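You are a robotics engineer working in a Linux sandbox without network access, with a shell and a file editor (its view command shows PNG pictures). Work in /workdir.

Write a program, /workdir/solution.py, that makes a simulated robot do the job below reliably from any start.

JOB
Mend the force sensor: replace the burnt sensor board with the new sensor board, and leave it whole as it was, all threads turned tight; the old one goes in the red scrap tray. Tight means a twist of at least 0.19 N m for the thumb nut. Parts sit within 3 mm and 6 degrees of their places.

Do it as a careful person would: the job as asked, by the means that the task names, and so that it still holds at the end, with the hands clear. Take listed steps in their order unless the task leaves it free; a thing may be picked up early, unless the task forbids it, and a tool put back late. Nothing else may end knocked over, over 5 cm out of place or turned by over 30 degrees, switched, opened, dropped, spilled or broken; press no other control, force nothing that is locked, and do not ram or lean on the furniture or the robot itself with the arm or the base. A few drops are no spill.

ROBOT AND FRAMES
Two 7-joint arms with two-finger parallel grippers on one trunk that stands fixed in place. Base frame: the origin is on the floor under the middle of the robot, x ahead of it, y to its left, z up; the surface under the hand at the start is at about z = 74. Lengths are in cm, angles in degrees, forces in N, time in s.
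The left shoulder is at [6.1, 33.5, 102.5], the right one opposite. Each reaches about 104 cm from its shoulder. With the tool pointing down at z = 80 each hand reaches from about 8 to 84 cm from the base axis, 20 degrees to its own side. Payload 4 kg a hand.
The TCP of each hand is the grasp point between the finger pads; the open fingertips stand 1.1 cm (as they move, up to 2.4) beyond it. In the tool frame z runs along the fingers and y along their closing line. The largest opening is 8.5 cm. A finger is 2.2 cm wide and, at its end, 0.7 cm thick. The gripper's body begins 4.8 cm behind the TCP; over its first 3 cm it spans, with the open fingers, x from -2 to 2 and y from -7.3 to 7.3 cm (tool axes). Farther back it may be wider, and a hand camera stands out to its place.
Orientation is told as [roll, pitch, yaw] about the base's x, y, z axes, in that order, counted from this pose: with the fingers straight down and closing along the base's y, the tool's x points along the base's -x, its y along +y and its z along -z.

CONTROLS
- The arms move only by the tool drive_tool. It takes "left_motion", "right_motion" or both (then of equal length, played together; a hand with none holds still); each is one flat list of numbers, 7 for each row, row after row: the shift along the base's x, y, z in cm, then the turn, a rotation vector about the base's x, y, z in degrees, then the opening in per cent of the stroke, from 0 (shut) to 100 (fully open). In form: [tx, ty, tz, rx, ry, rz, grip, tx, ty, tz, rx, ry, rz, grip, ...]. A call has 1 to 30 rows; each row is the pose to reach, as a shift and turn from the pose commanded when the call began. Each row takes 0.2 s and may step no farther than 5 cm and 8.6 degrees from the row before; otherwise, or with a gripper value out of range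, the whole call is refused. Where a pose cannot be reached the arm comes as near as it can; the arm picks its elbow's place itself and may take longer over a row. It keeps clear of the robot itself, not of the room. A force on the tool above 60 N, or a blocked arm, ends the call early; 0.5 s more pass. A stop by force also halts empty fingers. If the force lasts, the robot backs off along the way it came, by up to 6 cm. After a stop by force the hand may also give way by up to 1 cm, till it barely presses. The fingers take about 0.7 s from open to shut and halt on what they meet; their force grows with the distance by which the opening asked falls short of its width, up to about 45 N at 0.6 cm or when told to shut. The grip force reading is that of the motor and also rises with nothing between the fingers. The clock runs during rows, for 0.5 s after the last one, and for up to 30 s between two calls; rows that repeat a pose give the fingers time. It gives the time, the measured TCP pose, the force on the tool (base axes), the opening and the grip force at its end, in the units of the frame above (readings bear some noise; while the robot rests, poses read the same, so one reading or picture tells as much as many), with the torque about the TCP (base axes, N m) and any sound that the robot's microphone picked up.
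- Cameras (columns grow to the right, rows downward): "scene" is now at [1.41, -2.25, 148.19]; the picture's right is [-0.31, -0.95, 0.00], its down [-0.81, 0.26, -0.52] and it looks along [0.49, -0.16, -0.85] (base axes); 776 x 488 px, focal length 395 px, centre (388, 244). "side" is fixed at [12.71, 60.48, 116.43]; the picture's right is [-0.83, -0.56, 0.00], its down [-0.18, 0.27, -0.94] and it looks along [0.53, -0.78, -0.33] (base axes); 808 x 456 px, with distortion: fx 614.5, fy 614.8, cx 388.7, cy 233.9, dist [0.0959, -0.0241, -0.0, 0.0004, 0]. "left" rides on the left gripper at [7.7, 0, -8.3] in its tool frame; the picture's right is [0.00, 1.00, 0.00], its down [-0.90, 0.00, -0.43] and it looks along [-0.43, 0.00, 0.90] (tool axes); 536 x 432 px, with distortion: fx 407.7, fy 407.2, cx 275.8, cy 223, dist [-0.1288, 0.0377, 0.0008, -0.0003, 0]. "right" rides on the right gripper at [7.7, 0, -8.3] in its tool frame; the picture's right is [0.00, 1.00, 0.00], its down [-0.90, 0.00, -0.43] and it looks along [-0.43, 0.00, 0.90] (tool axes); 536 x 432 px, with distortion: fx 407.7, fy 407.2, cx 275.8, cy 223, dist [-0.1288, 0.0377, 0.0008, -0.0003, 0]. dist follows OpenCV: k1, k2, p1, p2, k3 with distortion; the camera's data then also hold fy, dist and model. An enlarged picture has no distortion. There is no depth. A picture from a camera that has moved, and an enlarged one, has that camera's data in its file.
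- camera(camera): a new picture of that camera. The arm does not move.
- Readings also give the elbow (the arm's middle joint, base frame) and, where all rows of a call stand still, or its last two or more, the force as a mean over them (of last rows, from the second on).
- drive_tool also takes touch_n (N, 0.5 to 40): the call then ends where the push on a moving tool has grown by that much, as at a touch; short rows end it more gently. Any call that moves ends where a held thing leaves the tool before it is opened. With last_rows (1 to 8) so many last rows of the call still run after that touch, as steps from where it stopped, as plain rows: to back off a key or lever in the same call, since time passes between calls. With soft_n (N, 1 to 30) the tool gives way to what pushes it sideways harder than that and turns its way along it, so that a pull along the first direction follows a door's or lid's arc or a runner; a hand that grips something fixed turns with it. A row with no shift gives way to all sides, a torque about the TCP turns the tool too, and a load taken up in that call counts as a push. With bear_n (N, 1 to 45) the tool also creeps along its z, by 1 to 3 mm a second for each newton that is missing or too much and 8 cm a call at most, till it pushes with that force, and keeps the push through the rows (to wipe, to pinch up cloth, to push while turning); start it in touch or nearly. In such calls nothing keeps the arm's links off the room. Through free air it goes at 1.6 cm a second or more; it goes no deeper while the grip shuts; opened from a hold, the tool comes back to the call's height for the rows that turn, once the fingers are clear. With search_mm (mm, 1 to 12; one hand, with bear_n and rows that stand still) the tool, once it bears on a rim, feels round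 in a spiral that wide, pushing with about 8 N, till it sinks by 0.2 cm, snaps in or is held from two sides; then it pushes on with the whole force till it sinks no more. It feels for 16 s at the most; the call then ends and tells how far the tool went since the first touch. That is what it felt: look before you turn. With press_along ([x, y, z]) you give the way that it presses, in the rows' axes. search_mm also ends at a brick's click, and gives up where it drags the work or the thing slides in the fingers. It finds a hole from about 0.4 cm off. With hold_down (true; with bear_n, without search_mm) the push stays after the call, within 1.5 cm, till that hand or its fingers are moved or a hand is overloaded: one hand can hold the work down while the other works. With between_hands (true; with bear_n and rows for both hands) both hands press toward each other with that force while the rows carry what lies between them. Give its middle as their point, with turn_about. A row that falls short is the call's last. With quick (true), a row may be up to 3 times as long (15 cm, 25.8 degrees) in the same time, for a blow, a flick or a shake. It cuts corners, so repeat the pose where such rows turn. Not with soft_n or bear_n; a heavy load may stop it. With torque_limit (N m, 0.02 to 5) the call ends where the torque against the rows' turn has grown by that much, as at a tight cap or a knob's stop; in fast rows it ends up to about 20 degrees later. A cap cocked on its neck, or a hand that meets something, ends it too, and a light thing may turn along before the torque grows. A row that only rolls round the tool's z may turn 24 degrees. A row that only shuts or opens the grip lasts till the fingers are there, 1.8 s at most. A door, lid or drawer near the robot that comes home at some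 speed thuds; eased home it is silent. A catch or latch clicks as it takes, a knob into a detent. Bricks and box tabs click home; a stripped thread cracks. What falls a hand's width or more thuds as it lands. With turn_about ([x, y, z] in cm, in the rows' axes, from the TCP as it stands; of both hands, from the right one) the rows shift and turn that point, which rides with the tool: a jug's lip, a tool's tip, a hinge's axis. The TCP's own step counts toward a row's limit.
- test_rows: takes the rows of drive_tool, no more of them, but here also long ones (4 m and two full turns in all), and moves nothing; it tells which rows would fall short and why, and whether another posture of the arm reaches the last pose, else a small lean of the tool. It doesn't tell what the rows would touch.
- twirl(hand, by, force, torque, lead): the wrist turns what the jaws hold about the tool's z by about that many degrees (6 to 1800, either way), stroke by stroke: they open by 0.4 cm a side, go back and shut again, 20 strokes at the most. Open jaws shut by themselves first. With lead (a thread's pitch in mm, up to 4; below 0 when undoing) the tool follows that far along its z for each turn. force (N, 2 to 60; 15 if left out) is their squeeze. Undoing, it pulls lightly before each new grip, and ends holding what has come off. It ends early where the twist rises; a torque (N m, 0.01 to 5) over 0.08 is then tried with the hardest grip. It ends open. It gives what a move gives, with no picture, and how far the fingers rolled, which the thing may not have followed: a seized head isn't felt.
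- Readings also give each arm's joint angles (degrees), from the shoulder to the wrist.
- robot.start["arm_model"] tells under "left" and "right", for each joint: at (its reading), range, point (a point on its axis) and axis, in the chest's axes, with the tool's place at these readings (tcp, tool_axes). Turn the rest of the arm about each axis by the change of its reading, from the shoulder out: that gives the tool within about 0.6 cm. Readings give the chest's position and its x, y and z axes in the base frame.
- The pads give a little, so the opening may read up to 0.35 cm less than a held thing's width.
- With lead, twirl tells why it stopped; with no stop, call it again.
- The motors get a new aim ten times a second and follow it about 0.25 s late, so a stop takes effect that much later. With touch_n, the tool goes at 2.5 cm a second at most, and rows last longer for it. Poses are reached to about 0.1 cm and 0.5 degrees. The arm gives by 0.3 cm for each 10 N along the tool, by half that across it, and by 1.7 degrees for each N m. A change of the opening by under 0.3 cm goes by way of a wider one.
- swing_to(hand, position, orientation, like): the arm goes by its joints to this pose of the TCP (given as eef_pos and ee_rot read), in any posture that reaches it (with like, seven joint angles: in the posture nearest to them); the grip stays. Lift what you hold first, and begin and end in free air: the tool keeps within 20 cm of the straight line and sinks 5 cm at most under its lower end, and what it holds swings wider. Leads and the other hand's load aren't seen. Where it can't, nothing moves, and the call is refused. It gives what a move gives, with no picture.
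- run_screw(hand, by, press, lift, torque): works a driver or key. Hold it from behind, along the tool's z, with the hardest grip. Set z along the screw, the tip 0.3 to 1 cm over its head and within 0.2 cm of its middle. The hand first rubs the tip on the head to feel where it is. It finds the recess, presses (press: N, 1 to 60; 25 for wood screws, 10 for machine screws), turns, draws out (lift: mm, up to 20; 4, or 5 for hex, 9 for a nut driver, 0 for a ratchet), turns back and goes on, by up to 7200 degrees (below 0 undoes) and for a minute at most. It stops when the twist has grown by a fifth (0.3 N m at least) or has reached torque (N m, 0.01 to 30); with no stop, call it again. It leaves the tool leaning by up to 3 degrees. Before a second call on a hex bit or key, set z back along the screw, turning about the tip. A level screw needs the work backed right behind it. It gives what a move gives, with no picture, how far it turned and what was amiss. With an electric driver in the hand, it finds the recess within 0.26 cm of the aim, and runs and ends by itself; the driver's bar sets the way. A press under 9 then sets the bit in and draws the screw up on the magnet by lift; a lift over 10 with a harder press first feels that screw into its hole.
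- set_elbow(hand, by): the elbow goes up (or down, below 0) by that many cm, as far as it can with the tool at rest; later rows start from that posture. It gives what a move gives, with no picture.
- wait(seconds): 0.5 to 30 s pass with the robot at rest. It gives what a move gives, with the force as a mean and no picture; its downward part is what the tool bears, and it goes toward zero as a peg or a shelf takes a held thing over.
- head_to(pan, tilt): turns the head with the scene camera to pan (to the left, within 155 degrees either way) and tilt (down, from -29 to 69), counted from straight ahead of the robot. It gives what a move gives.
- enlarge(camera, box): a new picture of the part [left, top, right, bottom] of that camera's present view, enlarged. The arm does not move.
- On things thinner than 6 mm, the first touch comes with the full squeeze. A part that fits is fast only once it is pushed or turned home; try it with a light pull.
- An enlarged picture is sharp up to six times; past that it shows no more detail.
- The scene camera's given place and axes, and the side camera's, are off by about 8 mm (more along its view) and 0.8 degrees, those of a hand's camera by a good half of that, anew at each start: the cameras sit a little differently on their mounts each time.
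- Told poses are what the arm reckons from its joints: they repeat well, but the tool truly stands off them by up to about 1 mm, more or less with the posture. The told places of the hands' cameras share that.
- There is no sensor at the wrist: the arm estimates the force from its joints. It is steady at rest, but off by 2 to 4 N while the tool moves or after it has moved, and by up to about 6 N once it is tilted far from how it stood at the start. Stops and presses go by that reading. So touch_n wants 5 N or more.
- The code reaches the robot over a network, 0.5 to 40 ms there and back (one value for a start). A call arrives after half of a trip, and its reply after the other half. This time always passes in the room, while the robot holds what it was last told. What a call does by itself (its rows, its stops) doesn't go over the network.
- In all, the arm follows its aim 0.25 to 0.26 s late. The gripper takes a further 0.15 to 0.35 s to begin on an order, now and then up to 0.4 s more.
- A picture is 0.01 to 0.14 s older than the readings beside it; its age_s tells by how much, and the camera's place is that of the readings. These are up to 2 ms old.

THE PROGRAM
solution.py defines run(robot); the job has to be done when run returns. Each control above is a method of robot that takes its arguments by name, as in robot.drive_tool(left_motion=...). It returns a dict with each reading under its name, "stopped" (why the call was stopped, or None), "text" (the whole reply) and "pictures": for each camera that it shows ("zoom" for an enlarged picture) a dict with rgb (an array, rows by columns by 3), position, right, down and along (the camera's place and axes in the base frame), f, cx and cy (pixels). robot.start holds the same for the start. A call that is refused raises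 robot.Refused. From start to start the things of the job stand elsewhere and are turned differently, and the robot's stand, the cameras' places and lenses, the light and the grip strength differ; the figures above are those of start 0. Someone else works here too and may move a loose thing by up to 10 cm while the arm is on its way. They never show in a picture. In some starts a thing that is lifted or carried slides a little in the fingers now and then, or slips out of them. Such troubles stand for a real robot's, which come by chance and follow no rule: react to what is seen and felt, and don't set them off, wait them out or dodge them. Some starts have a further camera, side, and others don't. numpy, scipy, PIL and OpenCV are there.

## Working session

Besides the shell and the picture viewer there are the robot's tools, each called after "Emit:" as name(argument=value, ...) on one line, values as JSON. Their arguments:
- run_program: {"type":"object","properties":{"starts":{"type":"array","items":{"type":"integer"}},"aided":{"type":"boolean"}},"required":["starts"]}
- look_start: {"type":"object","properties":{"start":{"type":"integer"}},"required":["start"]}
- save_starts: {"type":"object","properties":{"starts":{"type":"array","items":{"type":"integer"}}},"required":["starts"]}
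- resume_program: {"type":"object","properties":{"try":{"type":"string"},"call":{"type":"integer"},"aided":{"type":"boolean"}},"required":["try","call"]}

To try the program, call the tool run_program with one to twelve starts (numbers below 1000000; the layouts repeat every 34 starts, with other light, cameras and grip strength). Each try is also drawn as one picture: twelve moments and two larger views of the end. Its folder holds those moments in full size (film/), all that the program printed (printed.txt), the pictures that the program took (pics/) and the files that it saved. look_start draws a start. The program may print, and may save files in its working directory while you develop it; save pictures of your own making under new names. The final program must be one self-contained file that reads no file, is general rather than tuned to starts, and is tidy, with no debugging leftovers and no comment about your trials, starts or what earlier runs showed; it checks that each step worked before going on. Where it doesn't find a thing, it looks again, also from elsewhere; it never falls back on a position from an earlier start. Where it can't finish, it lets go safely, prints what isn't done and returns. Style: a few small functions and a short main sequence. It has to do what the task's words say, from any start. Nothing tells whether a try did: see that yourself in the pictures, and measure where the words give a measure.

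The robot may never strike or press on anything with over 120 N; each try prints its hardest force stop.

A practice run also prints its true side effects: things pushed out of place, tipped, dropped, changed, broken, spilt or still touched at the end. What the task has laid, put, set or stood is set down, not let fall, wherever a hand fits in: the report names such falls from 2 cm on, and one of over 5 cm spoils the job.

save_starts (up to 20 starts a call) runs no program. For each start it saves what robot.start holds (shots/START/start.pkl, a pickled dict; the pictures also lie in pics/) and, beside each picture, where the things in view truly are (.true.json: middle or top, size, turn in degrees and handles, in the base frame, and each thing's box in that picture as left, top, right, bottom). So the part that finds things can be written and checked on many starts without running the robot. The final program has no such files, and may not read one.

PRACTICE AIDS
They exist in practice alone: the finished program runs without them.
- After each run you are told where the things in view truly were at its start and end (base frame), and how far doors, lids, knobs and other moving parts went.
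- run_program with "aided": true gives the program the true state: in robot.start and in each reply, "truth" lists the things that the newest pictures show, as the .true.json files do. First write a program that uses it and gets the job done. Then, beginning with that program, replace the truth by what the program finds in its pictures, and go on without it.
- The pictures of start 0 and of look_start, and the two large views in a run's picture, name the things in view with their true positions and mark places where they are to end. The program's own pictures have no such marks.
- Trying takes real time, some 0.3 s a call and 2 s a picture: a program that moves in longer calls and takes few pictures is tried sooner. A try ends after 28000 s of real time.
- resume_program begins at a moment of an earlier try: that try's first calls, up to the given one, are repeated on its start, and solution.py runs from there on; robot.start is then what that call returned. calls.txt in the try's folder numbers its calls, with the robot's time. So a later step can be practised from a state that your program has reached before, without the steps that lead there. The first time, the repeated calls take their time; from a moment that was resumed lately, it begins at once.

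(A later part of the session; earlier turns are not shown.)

```bash
cd /workdir && cat > lg.sh <<'E'
#!/bin/bash
# lg.sh run from to [pattern to drop]
awk -v a=$2 -v b=$3 '{n=substr($2,2)+0; if(n>=a&&n<=b) print}' runs/$1/log.txt | grep -Ev "${4:-camera| fit|cand|colour|find_fallen}" | sed -E -e 's/  */ /g; s/^ ?[0-9.]+ //; s/ F \[[^]]*\]//; s/([0-9]\.[0-9])[0-9]/\1/g; s/,//g; s/sensor board/b/; s/thumb //; s/measuring //' | cut -c1-${W:-130}
E
grep -E 'fit|cand' runs/019_start8/log.txt | sed -n 4,15p | sed 's/  */ /g' | cut -c1-140; for s in 12 16 18 20 21 22 24; do grep -B1 ' calibrate' runs/019_start$s/log.txt | grep -v '^--' | sed -E 's/.*(,[01]\.[0-9]+\]) *$/\1/; s/.*calibrate (.).*->/\1/; s/  */ /g' | tr '\n' ' '; echo; done
echo; ./lg.sh 019_start12 764 767; ./lg.sh 019_start12 866 872; echo; ./lg.sh 019_start16 324 329; echo;  ./lg.sh 019_start24 311 314
```

```text
 27.8 #11 candidates [s,s,s,s] 74.02 -> [[64.5 0.4 74.02 90. 0. 0. ]] 
 27.8 #11 fit [] [s,s,s,s] [ 64.5 0.4 74.02 -90. 0. 0. ] -> [[ 64.52 0.24 74.02 -87.94 0. 0. ],0.41] 
 40.5 #19 candidates [s,s,s,s] 74.02 -> [[64.5 -0.8 74.02 90. 0. 0. ]] 
 40.5 #19 candidates [s,s,s,s] 74.02 -> [[64.8 -0.2 74.02 90. 0. 0. ]] 
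 40.5 #19 candidates [s,s,s,s] 74.02 -> [[65.1 0.7 74.02 90. 0. 0. ]] 
 40.5 #19 candidates [s,s,s,s] 74.02 -> [[64.2 0.7 74.02 90. 0. 0. ]] 
 40.5 #19 fit [] [s,s,s,s] [ 64.5 -0.8 74.02 -87.94 0. 0. ] -> [[ 64.58 -0.95 74.02 -88.51 0. 0. ],0.38] 
 40.5 #19 fit [] [s,s,s,s] [ 64.8 -0.2 74.02 -87.94 0. 0. ] -> [[ 64.78 -0.2 74.02 -87.1 0. 0. ],0.46] 
 40.5 #19 fit [] [s,s,s,s] [ 65.1 0.7 74.02 -87.94 0. 0. ] -> [[ 65.08 0.61 74.02 -87.08 0. 0. ],0.33] 
 40.5 #19 fit [] [s,s,s,s] [ 64.2 0.7 74.02 -87.94 0. 0. ] -> [[ 64.33 0.64 74.02 -87.23 0. 0. ],0.29] 
 40.5 #19 fit [,,,] [s,s,s,s] [ 64.52 0.24 74.02 -87.94 0. 0. ] -> [[ 64.45 -0.03 74.02 -89.81 0. 0. ],0.54] 
 69.0 #28 candidates [s,s,s,s] 74.03 -> [[64.5 0.4 74.03 90. 0. 0. ]] 
,0.93] l [69.47 -5.1 74.01 90.15 0. 0. ] [ 0.22 0.37 -0.02 -0.78 0.38 0.18] ,0.92] r [ 69.47 -5.07 74.01 -90.19 0. 0. ] [ 0.59 0.22 -0.64 0.2 -0.02 -0.14] 
,0.91] r [ 64.47 0.1 74.02 -89.91 0. 0. ] [ 0.13 -0.32 1.15 0.27 -0.18 -0.13] ,0.92] l [64.61 -0. 74.02 90.18 0. 0. ] [ 0.02 -0.47 0.34 -0.24 0.23 -0.04] 
,0.88] r [ 54.51 0.1 73.98 -89.58 0. 0. ] [ 0.09 -0.51 -0.17 -0.47 -0.24 0.49] ,0.87] l [54.53 -0.01 73.98 89.51 0. 0. ] [-0.05 -0.03 0.34 1.09 0.14 0.12] 
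,0.94] l [ 69.57 -10.1 73.96 90.28 0. 0. ] [-0.43 0.53 -0.74 -0.54 -0.02 0.41] ,0.90] r [ 69.54 -10.02 73.96 -90.1 0. 0. ] [-0.25 -0.13 -0.69 -0.03 0.26 -0.1 ] 
,0.91] l [64.43 0. 73.93 90.15 0. 0. ] [-0.06 -0.84 -0.41 -0.66 0.17 -0.43] ,0.93] r [ 64.54 -0.1 73.93 -90.12 0. 0. ] [-0.07 -0.12 0.27 -0.52 -0.29 -0. ] 
,0.87] l [64.49 -9.92 74.05 90.15 0. 0. ] [-0.06 0.02 1.06 -0. 0.46 0.68] ,0.91] r [ 64.49 -10.21 74.05 -90.12 0. 0. ] [-0.33 -0.35 -0.37 -0.21 0.15 -0.04] 
,0.89] l [64.47 -5.06 74.01 90.03 0. 0. ] [-0.18 0.13 -0.54 0.18 -0.15 0.05] ,0.91] r [ 64.57 -5.07 74.01 -89.99 0. 0. ] [ 0.04 -0.08 0.72 -0.19 -0.28 -0.42] 

#764 drive r 13 [57.9 -3.5 88.3] [0.0 12.0 177.4] w 3.9 0.0 j [19 81 -29]
#765 drive r 24 {'touch_n': 6} [57.8 -3.8 78.3] [0.1 12.1 177.5] w 3.9 0.0 j [16 86 -28] TOUCH
#766 drive r 11 {'touch_n': 6} [57.9 -3.7 78.3] [0.0 12.3 177.4] w 3.9 0.0 j [16 86 -28] TOUCH
#767 drive r 29 {'bear_n': 8} [54.7 -3.5 77.4] [0.0 11.8 177.0] w 3.9 0.2 j [17 91 -30] stops so far: 1 the hardest at 60 N stoppe
#767 !! Setback: stopped in row 27 (right hand): the force on the tool passed its limit at 60 N (the readings are from after the s
#767 >> recover 
#866 drive r 1 [61.6 -15.0 76.1] [-1.0 0.1 -88.5] w 5.8 36.0 j [-20 73 60] stops so far: 1 the hardest at 60 N
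#867 drive r 6 {'touch_n': 20} [61.6 -15.1 79.1] [-1.0 0.1 -88.5] w 5.8 36.8 j [-20 72 61] stops so far: 1 the hardest at 60 N
#867 >> turn_over 
#868 drive r 30 [57.3 -10.5 92.2] [-0.7 -27.1 -143.2] w 5.8 36.4 j [5 23 13] right hand out of reach approached as far as the arm 
#869 drive r 23 [57.1 -10.5 92.1] [-0.7 -27.1 -144.3] w 5.8 36.3 j [4 24 12] right hand out of reach approached as far as the arm 
#870 drive l 25 [46.8 -1.3 88.8] [-178.2 -64.1 -133.8] w 7.0 0.0 j [32 56 44] the left wrist leant on something up to 69 N hardest
#870 !! Setback: stopped in row 21 (left hand): the arm was blocked; the commanded pose is now the measured one
#870 >> recover 
#871 wait {'seconds': 1} the left wrist leant on something up to 8 N hardest press of base trunk or arm so far: 34 N stops so far:
#872 drive l 3 [46.4 -1.8 88.4] [-178.7 -64.1 -133.1] w 7.0 0.1 j [34 54 46] the left wrist leant on something up to 37 N hardest 
#872 !! Setback: stopped in row 2 (left hand): the arm was blocked; the commanded pose is now the measured one
#872 >> recover 

#324 drive l 6 {'touch_n': 20} [55.2 3.8 79.2] [0.0 0.0 90.8] w 5.8 38.8 j [-15 77 48]
#324 >> turn_over 
#325 drive l 30 [53.0 2.7 92.3] [0.0 -26.9 144.7] w 5.8 39.1 j [-3 23 2] left hand out of reach approached as far as the arm can: 
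#326 drive l 23 [52.9 2.8 92.3] [-0.1 -26.9 146.6] w 5.8 38.3 j [-3 24 0] left hand out of reach approached as far as the arm can:
#327 drive r 25 [43.9 -6.7 88.4] [179.4 -66.8 131.9] w 7.0 0.2 j [17 78 24] the right forearm leant on something up to 21 N stops 
#327 !! Setback: stopped in row 20 (right hand): the arm was blocked; the commanded pose is now the measured one
#327 >> recover 
#328 wait {'seconds': 1} stops so far: 1
#329 drive r 3 [42.9 -5.7 87.7] [179.7 -66.8 131.7] w 7.0 0.1 j [20 76 26] right hand out of reach approached as far as the arm ca
#329 !! Setback: stopped in row 3 (right hand): the arm was blocked; the commanded pose is now the measured one
#329 >> recover 

#311 drive r 12 [57.8 -7.4 88.2] [-0.1 12.1 -178.6] w 4.0 0.0 j [13 86 -23]
#312 drive r 24 {'touch_n': 6} [57.8 -7.4 77.9] [-0.1 12.0 -178.6] w 4.0 0.1 j [11 91 -23] TOUCH
#313 drive r 9 {'touch_n': 6} [57.9 -7.4 77.9] [-0.1 12.1 -178.6] w 4.0 0.2 j [11 91 -23] TOUCH
#314 drive r 29 {'bear_n': 8} [56.4 -7.5 77.4] [-0.1 12.0 -178.6] w 4.0 0.1 j [11 94 -24] stops so far: 1 the hardest at 60 N stop
#314 !! Setback: stopped in row 14 (right hand): the force on the tool passed its limit at 60 N (the readings are from after the s
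#314 >> recover 
```

```bash
cd /workdir && cat build.sh && wc -l dev/*.py && cat dev/p1_head.py dev/p2_vision.py
```

```text
#!/bin/bash
cd /workdir; cat dev/p1_head.py dev/p2_vision.py dev/p3_arm.py dev/p4_job.py > solution.py
for f in "$@"; do cat dev/$f.py >> solution.py; done
python3 -m py_compile solution.py && wc -l solution.py
   35 dev/drop.py
   25 dev/e1.py
   13 dev/e2.py
   25 dev/e3.py
   21 dev/e4.py
   17 dev/e5.py
   35 dev/lib0.py
   54 dev/log.py
  152 dev/p1_head.py
  247 dev/p2_vision.py
  213 dev/p3_arm.py
  610 dev/p4_job.py
    9 dev/short.py
   12 dev/t1.py
   30 dev/t2.py
   22 dev/t3.py
   21 dev/t4.py
   73 dev/tools.py
 1614 total
"""Mend the force sensor: take it apart, swap the burnt board for the new one, build it up again.

Poses are 4 x 4 matrices in the base frame (cm).  A thing's frame lies in the middle of its
underside, x along its length and z up.  A hand's frame lies at the TCP: the fingers point
along -z and close along y, and the camera stands on the -x side.
"""
from collections import namedtuple
from contextlib import suppress
from copy import deepcopy
from functools import cached_property, lru_cache
from itertools import pairwise, product

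import cv2
import numpy as np
from numpy.linalg import inv, norm
from scipy.ndimage import map_coordinates
from scipy.optimize import differential_evolution
from scipy.spatial.transform import Rotation

# ---------------------------------------------------------------- the things

# An upright prism around (x, 0): a rectangle of half sides a, b, grown by the radius r.
Solid = namedtuple("Solid", "colour a b r bottom top x holes", defaults=(0.0, ()))
Thing = namedtuple("Thing", "name width height solids")

STUDS = (-3.8, 3.8)
STUD_TOP = 9.0
PITCH = 0.125
THREAD_DEGREES = 2260
TRAY_FLOOR = 0.4


def plate(name, colour, width, height, holes=(), on_top=()):
    holes = tuple(holes) + tuple((x, 0, 0.5) for x in STUDS)
    return Thing(name, width, height, (*on_top, Solid(colour, 2.6, 0, width / 2 - 0.02, 0, height, 0, holes)))


BURNT = plate("burnt sensor board", "brown", 5.8, 1.0)
BOARD = plate("new sensor board", "green", 5.8, 1.0, on_top=[Solid("black", 0.62, 0.62, 0.05, 1.0, 1.0)])
SPACER = plate("spacer frame", "black", 5.2, 1.0, [(0, 0, 1.82)])
CROSS = plate("measuring cross", "yellow", 5.8, 1.2, [(x, y, 0.87) for x in (-1.2, 1.2) for y in (-1.2, 1.2)])
SEAL = plate("dust seal", "red", 5.2, 0.9, [(0, 0, 1.62)])
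COVER = plate("tool plate", "silver", 5.6, 1.0, on_top=[Solid("silver", 0, 0, 1.35, 1.0, 1.8)])
KNURL = Solid("black", 0, 0, 1.25, 0.4, 1.8)
COLLAR = Solid("black", 0, 0, 0.78, 0, 0.4)
NUTS = {Thing(f"{which} thumb nut", 2.6, 1.8, (KNURL,)): x for which, x in zip(("first", "second"), STUDS)}
TRAY = Thing("scrap tray", 11.5, 3.0, (Solid("red", 7.3, 4.55, 1.2, 2.99, 3.0),))
HOUSING = Thing("sensor housing", 6.2, 3.0, (Solid("yellow", 2.6, 0, 3.08, 1, 3), Solid("black", 6.9, 4.1, 0.1, 0, 1)))


def raised(solid, by, x=0.0):
    return solid._replace(bottom=solid.bottom + by, top=solid.top + by, x=x)


def level_of(parts):
    """The height of the housing with these parts on it."""
    return HOUSING.height + sum(part.height for part in parts if part not in NUTS)


def sensor_solids(parts):
    """The solids of the housing with these parts on it, from the top down."""
    solids = list(HOUSING.solids)
    for k, part in enumerate(parts):
        if part not in NUTS:
            solids = [raised(solid, level_of(parts[:k])) for solid in part.solids] + solids
    return [raised(KNURL, level_of(parts), x) if nut in parts else Solid("silver", 0, 0, 0.3, STUD_TOP, STUD_TOP, x)
            for nut, x in NUTS.items()] + solids


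OLD_PARTS = [BURNT, SPACER, CROSS, SEAL, COVER, *NUTS]
# What the whole sensor is known by from afar: the nuts, the tool plate and the base plate.
SENSOR_MARKS = [sensor_solids(OLD_PARTS)[k] for k in (0, 1, 3, -1)]


# ---------------------------------------------------------------- geometry

def pose(x=0.0, y=0.0, z=0.0, yaw=0.0, pitch=0.0, roll=0.0):
    matrix = np.eye(4)
    matrix[:3, :3] = Rotation.from_euler("yxz", [pitch, roll, yaw], degrees=True).as_matrix()
    matrix[:3, 3] = x, y, z
    return matrix


def yaw_of(matrix):
    return np.degrees(np.arctan2(-matrix[0, 1], matrix[1, 1]))


def tilt_of(matrix):
    return np.degrees(np.arccos(np.clip(matrix[2, 2], -1, 1)))


def wrap(angle):
    return (angle + 180) % 360 - 180


def apart(one, other):
    """The level distance between two poses."""
    return norm(one[:2, 3] - other[:2, 3])


def at_height(matrix, z):
    return pose(z=z - matrix[2, 3]) @ matrix


def upright(matrix):
    return pose(*matrix[:3, 3], yaw_of(matrix))


def between(start, end, share):
    """The pose at that share of the way from one pose to another."""
    step = inv(start) @ end
    step[:3, :3] = Rotation.from_rotvec(share * Rotation.from_matrix(step[:3, :3]).as_rotvec()).as_matrix()
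    step[:3, 3] *= share
    return start @ step


def moved(matrix, points):
    return np.asarray(points, float) @ matrix[:3, :3].T + matrix[:3, 3]


@lru_cache(maxsize=None)
def outline(a, b, r, z, x=0.0, y=0.0):
    """Points round a rounded rectangle at the height z, and their outward normals."""
    points, normals = [], []
    corners = np.array([(a, b), (-a, b), (-a, -b), (a, -b), (a, b)], float)
    for k in range(4):
        arc = np.linspace(k, k + 1, int(4 + 4 * r), endpoint=False) * np.pi / 2
        count = int(3 * norm(corners[k + 1] - corners[k]))
        angles = np.r_[arc, np.full(count, (k + 1) * np.pi / 2)]
        core = np.vstack([np.tile(corners[k], (len(arc), 1)),
                          np.linspace(corners[k], corners[k + 1], count, endpoint=False)])
        normals.append(np.c_[np.cos(angles), np.sin(angles), np.zeros(len(angles))])
        points.append(np.c_[core + (x, y), np.full(len(core), z)] + r * normals[-1])
    return np.vstack(points), np.vstack(normals)


def hull_points(solid):
    return np.vstack([outline(solid.a, solid.b, solid.r, z, solid.x)[0] for z in (solid.bottom, solid.top)])


def outside(solid, place, points):
    """How far these points of the table lie outside the solid's footprint; below 0 within it."""
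    x, y = np.moveaxis((points - place[:2, 3]) @ upright(place)[:2, :2] - (solid.x, 0), -1, 0)
    x, y = np.abs(x) - solid.a, np.abs(y) - solid.b
    return np.hypot(x.clip(0), y.clip(0)) + np.maximum(x, y).clip(max=0) - solid.r


def fingertip(opening):
    """How far the fingertips stand beyond the TCP."""
    return float(np.interp(opening, [0, 2.6, 3.6, 5.2, 5.8, 7.0, 8.5], [2.4, 2.38, 2.3, 2.06, 1.95, 1.63, 1.1]))


# ---------------------------------------------------------------- seeing

CELL = 0.3
MAP = np.dstack(np.meshgrid(np.arange(15, 100, CELL), np.arange(-65, 65, CELL)))


class View:
    """A picture with its camera's pose; `mount` corrects the told pose."""

    def __init__(self, picture, mount):
        self.rgb = cv2.GaussianBlur(picture["rgb"].astype(np.float32), (0, 0), 0.8)
        self.told = np.eye(4)
        self.told[:3] = np.transpose([picture[key] for key in ("right", "down", "along", "position")])
        self.mount = mount
        self.focal = np.array([picture["f"], picture.get("fy", picture["f"])])
        self.centre = np.array([picture["cx"], picture["cy"]])
        self.dist = picture.get("dist", np.zeros(5))
        self.clear = np.ones(self.rgb.shape[:2], np.uint8)

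    @property
    def eye(self):
        return (self.told @ self.mount)[:3, 3]

    def project(self, points):
        local = moved(inv(self.told @ self.mount), points)
        x, y = np.moveaxis(local[..., :2] / np.maximum(local[..., 2:], 0.5), -1, 0).clip(-3, 3)
        k1, k2, p1, p2, k3 = self.dist
        rr = x * x + y * y
        radial = 1 + rr * (k1 + rr * (k2 + rr * k3))
        bent = np.stack([x * radial + 2 * p1 * x * y + p2 * (rr + 2 * x * x),
                         y * radial + 2 * p2 * x * y + p1 * (rr + 2 * y * y)], -1)
        return bent * self.focal + self.centre

    def hide(self, points, mask=None):
        """Strike out what the convex body with these corners covers."""
        hull = cv2.convexHull(np.round(self.project(points)).astype(np.int32))
        cv2.fillConvexPoly(self.clear if mask is None else mask, hull, 0)

    @cached_property
    def colours(self):
        """A mask for each colour, with the light judged by the blue table."""
        logs = np.log(self.rgb + 4)
        red, blue, light = logs[..., 0] - logs[..., 1], logs[..., 2] - logs[..., 1], self.rgb.mean(2) / 110
        table = (blue - red > 0.27) & (blue > 0.1) & (light > 0.4)
        if table.mean() > 0.03:
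            red, blue = red - np.median(red[table]) - 0.2, blue - np.median(blue[table]) + 0.25
            light /= np.median(light[table])
        table = (blue - red > 0.25) & (blue > 0.08) & (light > 0.3)
        grey = ~table & (np.abs(red) < 0.2) & (blue > -0.2)
        glare = grey & (light > 1.3) & (self.rgb[..., 1] > 170)
        masks = dict(table=table, black=grey & (light < 0.72), silver=grey & (light > 0.55),
                     green=(red < -0.25) & (blue < -0.08), red=(red > 0.6) & (blue > -0.45),
                     yellow=glare | (red > -0.12) & (red < 0.6) & (blue < np.where(light > 1.1, -0.15, -0.45)),
                     brown=(red > 0.13) & (red < 0.6) & (blue > -0.55) & (blue < -0.08) & (light < 0.9))
        return {name: mask.astype(np.float32) for name, mask in masks.items()}

    def keep_to_table(self):
        """Strike out all that lies beyond the table's edges."""
        table = cv2.morphologyEx(self.colours["table"].astype(np.uint8), cv2.MORPH_OPEN, np.ones((9, 9), np.uint8))
        patches = [c for c in cv2.findContours(table, cv2.RETR_EXTERNAL, cv2.CHAIN_APPROX_SIMPLE)[0]
                   if cv2.contourArea(c) > 0.05 * table.sum()]
        if patches:
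            self.clear &= cv2.fillConvexPoly(0 * table, cv2.convexHull(np.vstack(patches)), 1)

    def from_above(self, mask, z):
        """A mask of the picture, laid on the MAP at the height z."""
        return sample(mask * self.clear, self.project(np.dstack([MAP, np.full(MAP.shape[:2], z)])))


def sample(image, pixels, order=1):
    if image.ndim == 3:
        return np.stack([sample(channel, pixels) for channel in np.moveaxis(image, -1, 0)], -1)
    return map_coordinates(image, [pixels[..., 1], pixels[..., 0]], order=order)


def at_cells(chart, points):
    """The values that a chart of the MAP has at these points."""
    return sample(chart, (points[..., :2] - MAP[0, 0]) / CELL)


def spacing(free):
    """For each cell of the MAP, the distance to the nearest one that is not free."""
    return cv2.distanceTransform(cv2.medianBlur((free > 0.5).astype(np.uint8), 7), cv2.DIST_L2, 5) * CELL


def alike(colour, solid):
    """Whether that solid may be taken for something of this colour."""
    both = {colour, solid.colour}
    return len(both) == 1 or both == {"silver", "yellow"} or both == {"silver", "black"} and solid.r < 1


def visible_edges(view, solids, place):
    """Points and tangents, in the thing's frame, of the edges that the view shows."""
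    eye = moved(inv(place), view.eye)
    clear, points, normals = view.clear.copy(), [], []
    for s in solids:
        rims = [outline(s.a, s.b, s.r, s.top, s.x)] + [outline(0, 0, r, s.top, s.x + x, y) for x, y, r in s.holes]
        foot, out = outline(s.a, s.b, s.r, s.bottom, s.x)
        facing = np.sum((eye - foot) * out, 1) * np.copysign(s.top - s.bottom, eye[2] - s.bottom) > 1
        if s.colour == "black" and not s.a:
            rims = [(rims[0][0][~facing], out[~facing])]
        inner = cv2.erode(clear, np.ones((7, 7), np.uint8), borderValue=0)
        for rim, normal in rims + [(foot[facing], out[facing])]:
            shown = sample(inner, view.project(moved(place, rim)), 0) > 0
            points.append(rim[shown])
            normals.append(normal[shown])
        view.hide(moved(place, hull_points(s)), clear)
    return np.vstack(points), np.cross([0, 0, 1], np.vstack(normals))


def match_edges(view, solids, place, reach):
    """For each edge point the picture's edge within `reach` pixels: point, pixel, normal, contrast."""
    points, tangents = visible_edges(view, solids, place)
    pixels = view.project(moved(place, points))
    along = view.project(moved(place, points + 0.01 * tangents)) - pixels
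    along /= norm(along, axis=1, keepdims=True)
    across = along[:, ::-1] * (1, -1)
    steps = np.arange(-reach - 1, reach + 1.01, 0.25)
    line = pixels[:, None] + steps[:, None] * across[:, None]
    profile = sum(sample(view.rgb, line + side * along[:, None]) for side in (-2, 0, 2)) / 3
    contrast = norm(profile[:, 8:] - profile[:, :-8], axis=2)
    contrast *= sample(view.clear, line[:, 8:], 0) * sample(view.clear, line[:, :-8], 0)
    peaks = (contrast[:, 1:-1] >= contrast[:, 2:]) & (contrast[:, 1:-1] > contrast[:, :-2])
    contrast, steps = contrast[:, 1:-1] * peaks, steps[5:-5]
    best = np.argmax(contrast / (contrast + 25) * np.exp(-(steps / reach) ** 2), axis=1)
    return points, pixels + steps[best, None] * across, across, contrast[np.arange(len(best)), best]


FLAT = (3, 3, 0, 30, 0, 0)
MOUNT_ERROR = (0.4, 0.4, 0.7, 0.45, 0.45, 0.45)


def fit(views, solids, place, play=FLAT, mount_play=(0,) * 6, reaches=(10, 10, 7, 5, 3, 2, 2), seeds=()):
    """Fit the thing's edges to the pictures; gives its pose and the share of its edges that were found.

    `play` and `mount_play` tell how far the thing and the camera's mount may be off, in the terms of pose().
    `seeds` are poses at which each picture by itself seems to show the thing."""
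    spread, state, mount = np.r_[play, mount_play], np.zeros(12), views[0].mount

    def apply(state):
        for view in views:
            view.mount = mount @ pose(*(state * spread)[6:])
        return place @ pose(*(state * spread)[:6])

    def misses(state):
        at = apply(state)
        return np.concatenate([np.sum((view.project(moved(at, points)) - pixels) * across, 1)
                               for view, (points, pixels, across, _) in zip(views, matches)])

    for reach in reaches:
        matches = ([match_edges(view, solids, seed, 3) for view, seed in zip(views, seeds)]
                   or [match_edges(view, solids, apply(state), reach) for view in views])
        contrast, seeds = np.concatenate([match[3] for match in matches]), ()
        for _ in range(3):
            miss = misses(state)
            slope = np.transpose([(misses(state + 1e-4 * step) - miss) / 1e-4 if free else 0 * miss
                                  for step, free in zip(np.eye(12), spread)])
            weight = contrast ** 2 / (contrast ** 2 + 200) / (1 + (3 * miss / reach) ** 2) / reach
            state -= np.linalg.solve(slope.T * weight @ slope + np.eye(12), slope.T * weight @ miss + state)
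    found = (np.abs(misses(state)) < 1.6) & (contrast > 7)
    return apply(state), found.sum() / max(len(found), 25)


def colour_share(view, solid, place):
    """How much of the solid's top face, as far as it is in view, has the right colour."""
    pixels = view.project(moved(place, outline(solid.a, solid.b, solid.r - 0.35, solid.top, solid.x)[0]))
    shown = sample(view.clear, pixels, 0)
    return sample(view.colours[solid.colour], pixels) @ shown / max(shown.sum(), 10)


def templates(solid, yaw):
    """Weights on the MAP's cells for a solid's face and for the band around it."""
    half = int((abs(solid.x) + np.hypot(solid.a, solid.b) + solid.r + 1.5) / CELL)
    cells, place = np.dstack(np.meshgrid(*2 * [np.arange(-half, half + 1) * CELL])), pose(yaw=yaw)
    distance = outside(solid, place, cells)
    face, band = distance < 0, (distance > 0.2) & (distance < 1.3)
    for x, y, r in solid.holes:
        face &= norm(cells - place[:2, :2] @ (x, y), axis=2) > r
    return face / face.sum(), band / band.sum()


def candidates(view, solids, z, near=None, least=0.3):
    """Level poses at the height z where the picture has the solids' colours and shapes, the best first."""
    yaws = range(0, 180, 10) if any(s.a for s in solids) else [0 if near is None else yaw_of(near)]
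    scores = np.ones((len(yaws), *MAP.shape[:2]), np.float32)
    for solid in solids:
        own, table = (view.from_above(view.colours[colour], z + solid.top) for colour in (solid.colour, "table"))
        for score, yaw in zip(scores, yaws):
            face, band = templates(solid, yaw)
            inside, around = cv2.filter2D(own - table / 2, -1, face), cv2.filter2D(table / 2 - own, -1, band)
            score *= (inside.clip(0) * (1 + around).clip(0) / 1.5) ** (1 / len(solids))
    best, found = scores.max(0), []
    best[best < least] = 0
    if near is not None:
        best /= 1 + norm(MAP - near[:2, 3], axis=2) / 20
    while best.max() > 0 and len(found) < 4:
        cell = np.unravel_index(best.argmax(), best.shape)
        found.append(pose(*MAP[cell], z, yaws[scores[:, cell[0], cell[1]].argmax()]))
        best[norm(MAP - MAP[cell], axis=2) < 1.5 * (solids[-1].a + solids[-1].r)] = 0
    return found


def likeness(view, colour, surroundings):
    """For each pixel, from -1 to 1, how much it speaks for a thing of that colour among these (solid, pose)."""
    gain = plain = (2 * view.colours[colour] - 1) * view.clear
    for solid, place in surroundings[::-1]:
        region = np.ones_like(view.clear)
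        view.hide(moved(place, hull_points(solid)), region)
        gain = np.where(region, gain, plain.clip(-0.3, 0.1 if alike(colour, solid) else 1))
    return gain


def enclosed(integral, polygons):
    """The sum of an image over each polygon, by its integral image, and each polygon's area."""
    corners = (polygons + 0.5).clip(0, np.array(integral.shape[::-1]) - 1)
    following = np.roll(corners, -1, axis=1)
    corners[..., 0] = following[..., 0] = (corners[..., 0] + following[..., 0]) / 2
    area = np.sum(corners[..., 0] * (following - corners)[..., 1], axis=1)
    return np.sign(area) * [np.sum(sample(integral, following) - sample(integral, corners), axis=1), area]


def search_pose(views, gains, solid, space):
    """The pose of the solid's middle, near one of the points in `space`, at which its silhouettes gather
    most of the gains; None if none fits."""
    votes = sum(sample(cv2.GaussianBlur(gain, (0, 0), 8 * solid.r), view.project(space)) for view, gain in zip(views, gains))
    bounds = [*(space[votes.argmax(), :, None] + np.array([-1, 1]) * (solid.a + solid.r)),
              (-100, 100), (-100, 100), (-90, 90) if solid.a else (0, 0)]
    integrals, half = [cv2.integral(gain) for gain in gains], (solid.top - solid.bottom) / 2

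    def gather(states, grow=0.0):
        turns = Rotation.from_euler("yxz", states[[4, 5, 3]].T, degrees=True).as_matrix()
        middles, sums = states[:3].T[:, None], 0
        rims = [(1, outline(solid.a, solid.b, solid.r + grow, 0))]
        rims += [(-1, outline(0, 0, r, 0, x, y)) for x, y, r in solid.holes if r > 1]
        for (view, integral), (sign, (points, normals)) in product(zip(views, integrals), rims):
            eye = (view.eye - middles) @ turns
            ends = -sign * half * np.tanh(np.sum((eye - points) * normals, 2) * np.sign(eye[..., 2]) / 2)
            pixels = view.project((points + ends[..., None] * (0, 0, 1)) @ turns.transpose(0, 2, 1) + middles)
            sums += sign * enclosed(integral, pixels)
        return sums

    best = differential_evolution(lambda states: -gather(states)[0], bounds, popsize=50, maxiter=100, tol=1e-3,
                                  seed=0, polish=False, vectorized=True, updating="deferred").x
    (total, area), (wider, _) = gather(best[:, None]), gather(best[:, None], 0.6)
    return pose(*best) if total > 0.2 * area and total > wider and area > 1500 * solid.r ** 2 else None
```

```bash
cd /workdir && cat dev/p3_arm.py
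```

```text
# ---------------------------------------------------------------- the arms

class Setback(Exception):
    """A step did not work."""


REACH = 72.8
WRIST_TO_TCP = 31.0
REST_JOINTS = [-24, 5, 0, 107, 0, 69, 114]


class Arm:
    def __init__(self, robot, side):
        self.robot, self.side = robot, side
        self.sign = 1 if side == "left" else -1
        self.shoulder = np.array([6.0, 33.0 * self.sign, 102.5])
        self.rest = pose(36, 46 * self.sign, 102, 90 * self.sign)
        self.mount = np.eye(4)
        self.opening = 8.5
        self.load, self.held = None, None
        self.read(robot.start)

    def read(self, reply):
        roll, pitch, yaw = reply[self.side + "_ee_rot"]
        self.pose = self.aim = pose(*reply[self.side + "_eef_pos"], yaw, pitch) @ pose(roll=roll)
        self.width = reply[self.side + "_width"]
        self.joints = np.array(reply[self.side + "_joint angles"])
        self.wrist = -self.sign * self.joints[6]
        return reply

    def wrist_angle(self, hand):
        """About how far the last joint is from the middle of its range in that pose."""
        x, y = hand[:2, 3] - self.shoulder[:2]
        return wrap(yaw_of(hand) - np.degrees(np.arctan2(y, x)) - 180)

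    def with_wrist(self, hand, angle):
        return hand @ pose(yaw=angle - self.wrist_angle(hand))

    def handy(self, place):
        """That pose or the same turned end for end, whichever suits the wrist."""
        return min(place, place @ pose(yaw=180), key=lambda p: abs(self.wrist_angle(p)))

    def stretch(self, hand):
        """By how much that pose is out of reach."""
        return norm(moved(hand, (0, 0, WRIST_TO_TCP)) - self.shoulder) - REACH

    def crossing(self, points):
        """By how many degrees these points lie too far across the robot's chest."""
        return np.degrees(np.arctan2(self.sign * (self.shoulder[1] - points[..., 1]), points[..., 0] - self.shoulder[0])) - 50

    def reachable(self, hand):
        """That pose, leaning as far as is needed to reach it."""
        axis = np.cross(hand[:3, 3] - self.shoulder, (0, 0, 1))
        lean, hand = Rotation.from_rotvec(0.5 * axis / norm(axis), degrees=True).as_matrix(), hand.copy()
        while self.stretch(hand) > 0 and tilt_of(hand) < 35:
            hand[:3, :3] = lean @ hand[:3, :3]
        return hand

    def drive(self, rows, **options):
        """Play rows of (pose, opening); tells whether a touch ended them."""
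        motion, last = [], np.zeros(3)
        for hand, self.opening in rows:
            turn = Rotation.from_matrix(hand[:3, :3] @ self.aim[:3, :3].T).as_rotvec(degrees=True)
            last = min(turn, turn * (1 - 360 / max(norm(turn), 1e-9)), key=lambda t: norm(t - last))
            motion += [*(hand[:3, 3] - self.aim[:3, 3]), *last, min(100 * self.opening / 8.5, 100)]
        reply = self.read(self.robot.drive_tool(**{self.side + "_motion": [float(v) for v in motion]}, **options))
        if not reply["stopped"] and "bear_n" not in options:
            self.aim = between(hand, self.pose, np.clip(25 * norm(hand[:3, 3] - self.pose[:3, 3]) ** 2, 0.2, 1))
        touched = "touch_n" in options and "as much as was asked" in (reply["stopped"] or "")
        if self.load and self.width < self.load.width - 0.6:
            raise Setback(f"the {self.load.name} slipped out of the fingers")
        if reply["stopped"] and not touched:
            raise Setback(reply["stopped"])
        return touched

    def coordinates(self, hand):
        """The arguments of pose(), with a yaw that has its break where the wrist's range ends."""
        pitch, roll, _ = Rotation.from_matrix(hand[:3, :3]).as_euler("yxz", degrees=True)
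        wrist = self.wrist_angle(hand)
        return np.array([*hand[:3, 3], wrist + (yaw_of(hand) - wrist) % 360, pitch, roll])

    def go(self, *targets, step=4.0, **options):
        """Move through the poses in straight lines, `step` cm a row; tells whether a touch ended the move."""
        for _ in range(8):
            path, start = [], self.coordinates(self.aim)
            start[3] += 360 * round((self.wrist - self.wrist_angle(self.aim)) / 360)
            for end in map(self.coordinates, targets):
                count = np.ceil(max(norm(end[:3] - start[:3]) / step, np.abs(end[3:] - start[3:]).sum() / 8.4, 1))
                path += [pose(*c) for c in np.linspace(start, end, int(count) + 1)[1:]]
                start, targets = end, targets[len(path) <= 30:]
            touched = self.drive([(hand, self.opening) for hand in path[:30]], **options)
            if touched or not targets:
                return touched
        raise Setback(f"the {self.side} arm does not get where it should")

    def travel(self, target, height):
        """Go up to that height, across, and down to the target."""
        close = apart(self.pose, target) < 1.5 and norm(self.pose[:3, :3] - target[:3, :3]) < 0.25
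        ends = [] if close else [p for p in (self.pose, target) if p[2, 3] < height - 0.5]
        self.go(*[self.reachable(at_height(p, height)) for p in ends], self.reachable(target))

    def retire(self, height):
        """Go out of the way, and into a plain posture."""
        if norm(self.pose - self.rest) > 1:
            self.travel(self.rest, height)
        if np.abs(self.joints - REST_JOINTS).max() > 30:
            with suppress(self.robot.Refused):
                self.read(self.robot.swing_to(hand=self.side, position=self.rest[:3, 3].tolist(),
                                              orientation=[0, 0, 90 * self.sign], like=REST_JOINTS))

    def feel(self, target, step=0.15, force=6):
        """Move until something bars the way twice at the same place; gives the distance that is left."""
        left = np.inf
        for _ in range(5):
            touched = self.go(target, step=step, touch_n=force)
            before, left = left, norm(target[:3, 3] - self.pose[:3, 3])
            if not touched or left < 0.55 or before - left < 0.15:
                break
            step = min(step, 0.15)
        return left if touched or left > 1 else 0

    def set_opening(self, opening):
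        if abs(opening - self.opening) > 0.05:
            self.drive([(self.aim, opening)])

    def grip(self, thing, place):
        self.set_opening(0)
        if not thing.width - 0.45 < self.width < thing.width + 0.25:
            self.set_opening(thing.width + 1.2)
            raise Setback(f"the fingers missed the {thing.name}")
        self.load, self.held = thing, inv(self.pose) @ place

    def release(self):
        self.load = None
        self.set_opening(self.width + 0.8)

    def look(self):
        """A picture of the hand's camera, with the fingers struck out."""
        view = View(self.robot.camera(camera=self.side)["pictures"][self.side], self.mount)
        for side in (1, -1):
            for ranges in ([(-1.35, 1.35), (-0.2, 1.8), (-0.2, 4)], [(-2, 2), (-0.3, 5), (3.6, 6)]):
                corners = [(x, side * (self.width / 2 + y), z - fingertip(self.width)) for x, y, z in product(*ranges)]
                view.hide(moved(self.pose, corners))
        return view

    def survey(self, place, height):
        """Pictures of a place from several sides."""
        place, views, self.opening = self.handy(upright(place)), [], 8.5
        way = -np.copysign(1, self.wrist_angle(place))
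        for turn, x, y, z in ((170, 1, 0, 0), (90, -1, 0, 4), (0, 1, 3.5, 0), (0, 1, -3.5, 0)):
            self.travel(at_height(place, height + z) @ pose(yaw=way * turn) @ pose(x, y), height)
            views.append(self.look())
        return views

    def calibrate(self, solids, place, height):
        """Find how the camera truly sits from several views of the sensor; gives the sensor's pose."""
        views = self.survey(place, height)
        seeds = [min(candidates(view, SENSOR_MARKS, place[2, 3], least=0.2), key=lambda p: apart(p, place),
                     default=place) for view in views]
        seeds = [fit([view], solids, pose(*seed[:3, 3], yaw_of(place)))[0] for view, seed in zip(views, seeds)]
        place, share = fit(views, solids, place, FLAT, MOUNT_ERROR, (60, 16, 10, 10, 7, 5, 3, 2, 2), seeds)
        if share < 0.65:
            raise Setback("the hand's pictures do not agree with each other")
        self.mount = views[0].mount
        return place

    def measure_load(self):
        """See how the load lies between the fingers; tells whether it was made out."""
        view, best = self.look(), 0.45
        x, z = self.held[0, 3], self.held[2, 3]
        play = (0.05, 0.03, 0.5, 0, 0, 0) if self.load in NUTS else (1, 0.03, 0.5, 0.5, 10, 0.3)
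        for pitch, along, down in product((0, -1, 1), (0, -1, 1), (0, 1)):
            guess = self.pose @ pose(x + 0.6 * along * play[0], 0, z - down * play[2], 0, pitch * play[4])
            place, share = fit([view], self.load.solids, guess, play)
            if share > best:
                best, self.held = share, inv(self.pose) @ place
            if best > 0.65:
                break
        return best > 0.45

    def stroke(self, hand, degrees, opening):
        """Open round a nut, wind the wrist back, close to that opening and turn the nut along its thread."""
        self.set_opening(3.5)
        self.roll(-degrees / 2 - self.wrist)
        self.drive([(pose(*hand[:3, 3], yaw_of(self.aim)), 3.5)] * 2)
        self.set_opening(opening)
        if not 2.2 < self.width < 2.8:
            raise Setback("the fingers missed a thumb nut")
        self.roll(degrees, PITCH * degrees / 360)

    def roll(self, degrees, rise=0.0):
        shares = np.linspace(0, 1, int(abs(degrees) / 23) + 2)[1:]
        self.drive([(self.aim @ pose(z=rise * s, yaw=degrees * s), self.opening) for s in shares])

    def pulls_free(self):
        """Pull lightly at what is gripped; tells whether it came along."""
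        start = self.pose
        for _ in range(2):
            self.go(pose(z=0.9) @ start, step=0.15, touch_n=7)
            if not 0.2 < self.pose[2, 3] - start[2, 3] < 0.6:
                break
        return self.pose[2, 3] - start[2, 3] > 0.6


def clearance(hand, opening, points):
    """The least distance from the fingers, the gripper's body and the camera to the points; below 0 within them."""
    (x, y, z), half, tip = moved(inv(hand), points).T, opening / 2, fingertip(opening)
    boxes = [(0, 1.1, half + 0.35, 0.35, -tip), (0, 0.9, half + 0.7, 0.65, 0.4 - tip),
             (0, 2, 0, half + 3.1, 3.6 - tip), (-7.7, 2, 0, 2, 6.2)]
    return min(np.max([np.abs(x - box_x) - a, np.abs(np.abs(y) - box_y) - b, bottom - z], 0).min()
               for box_x, a, box_y, b, bottom in boxes)
```

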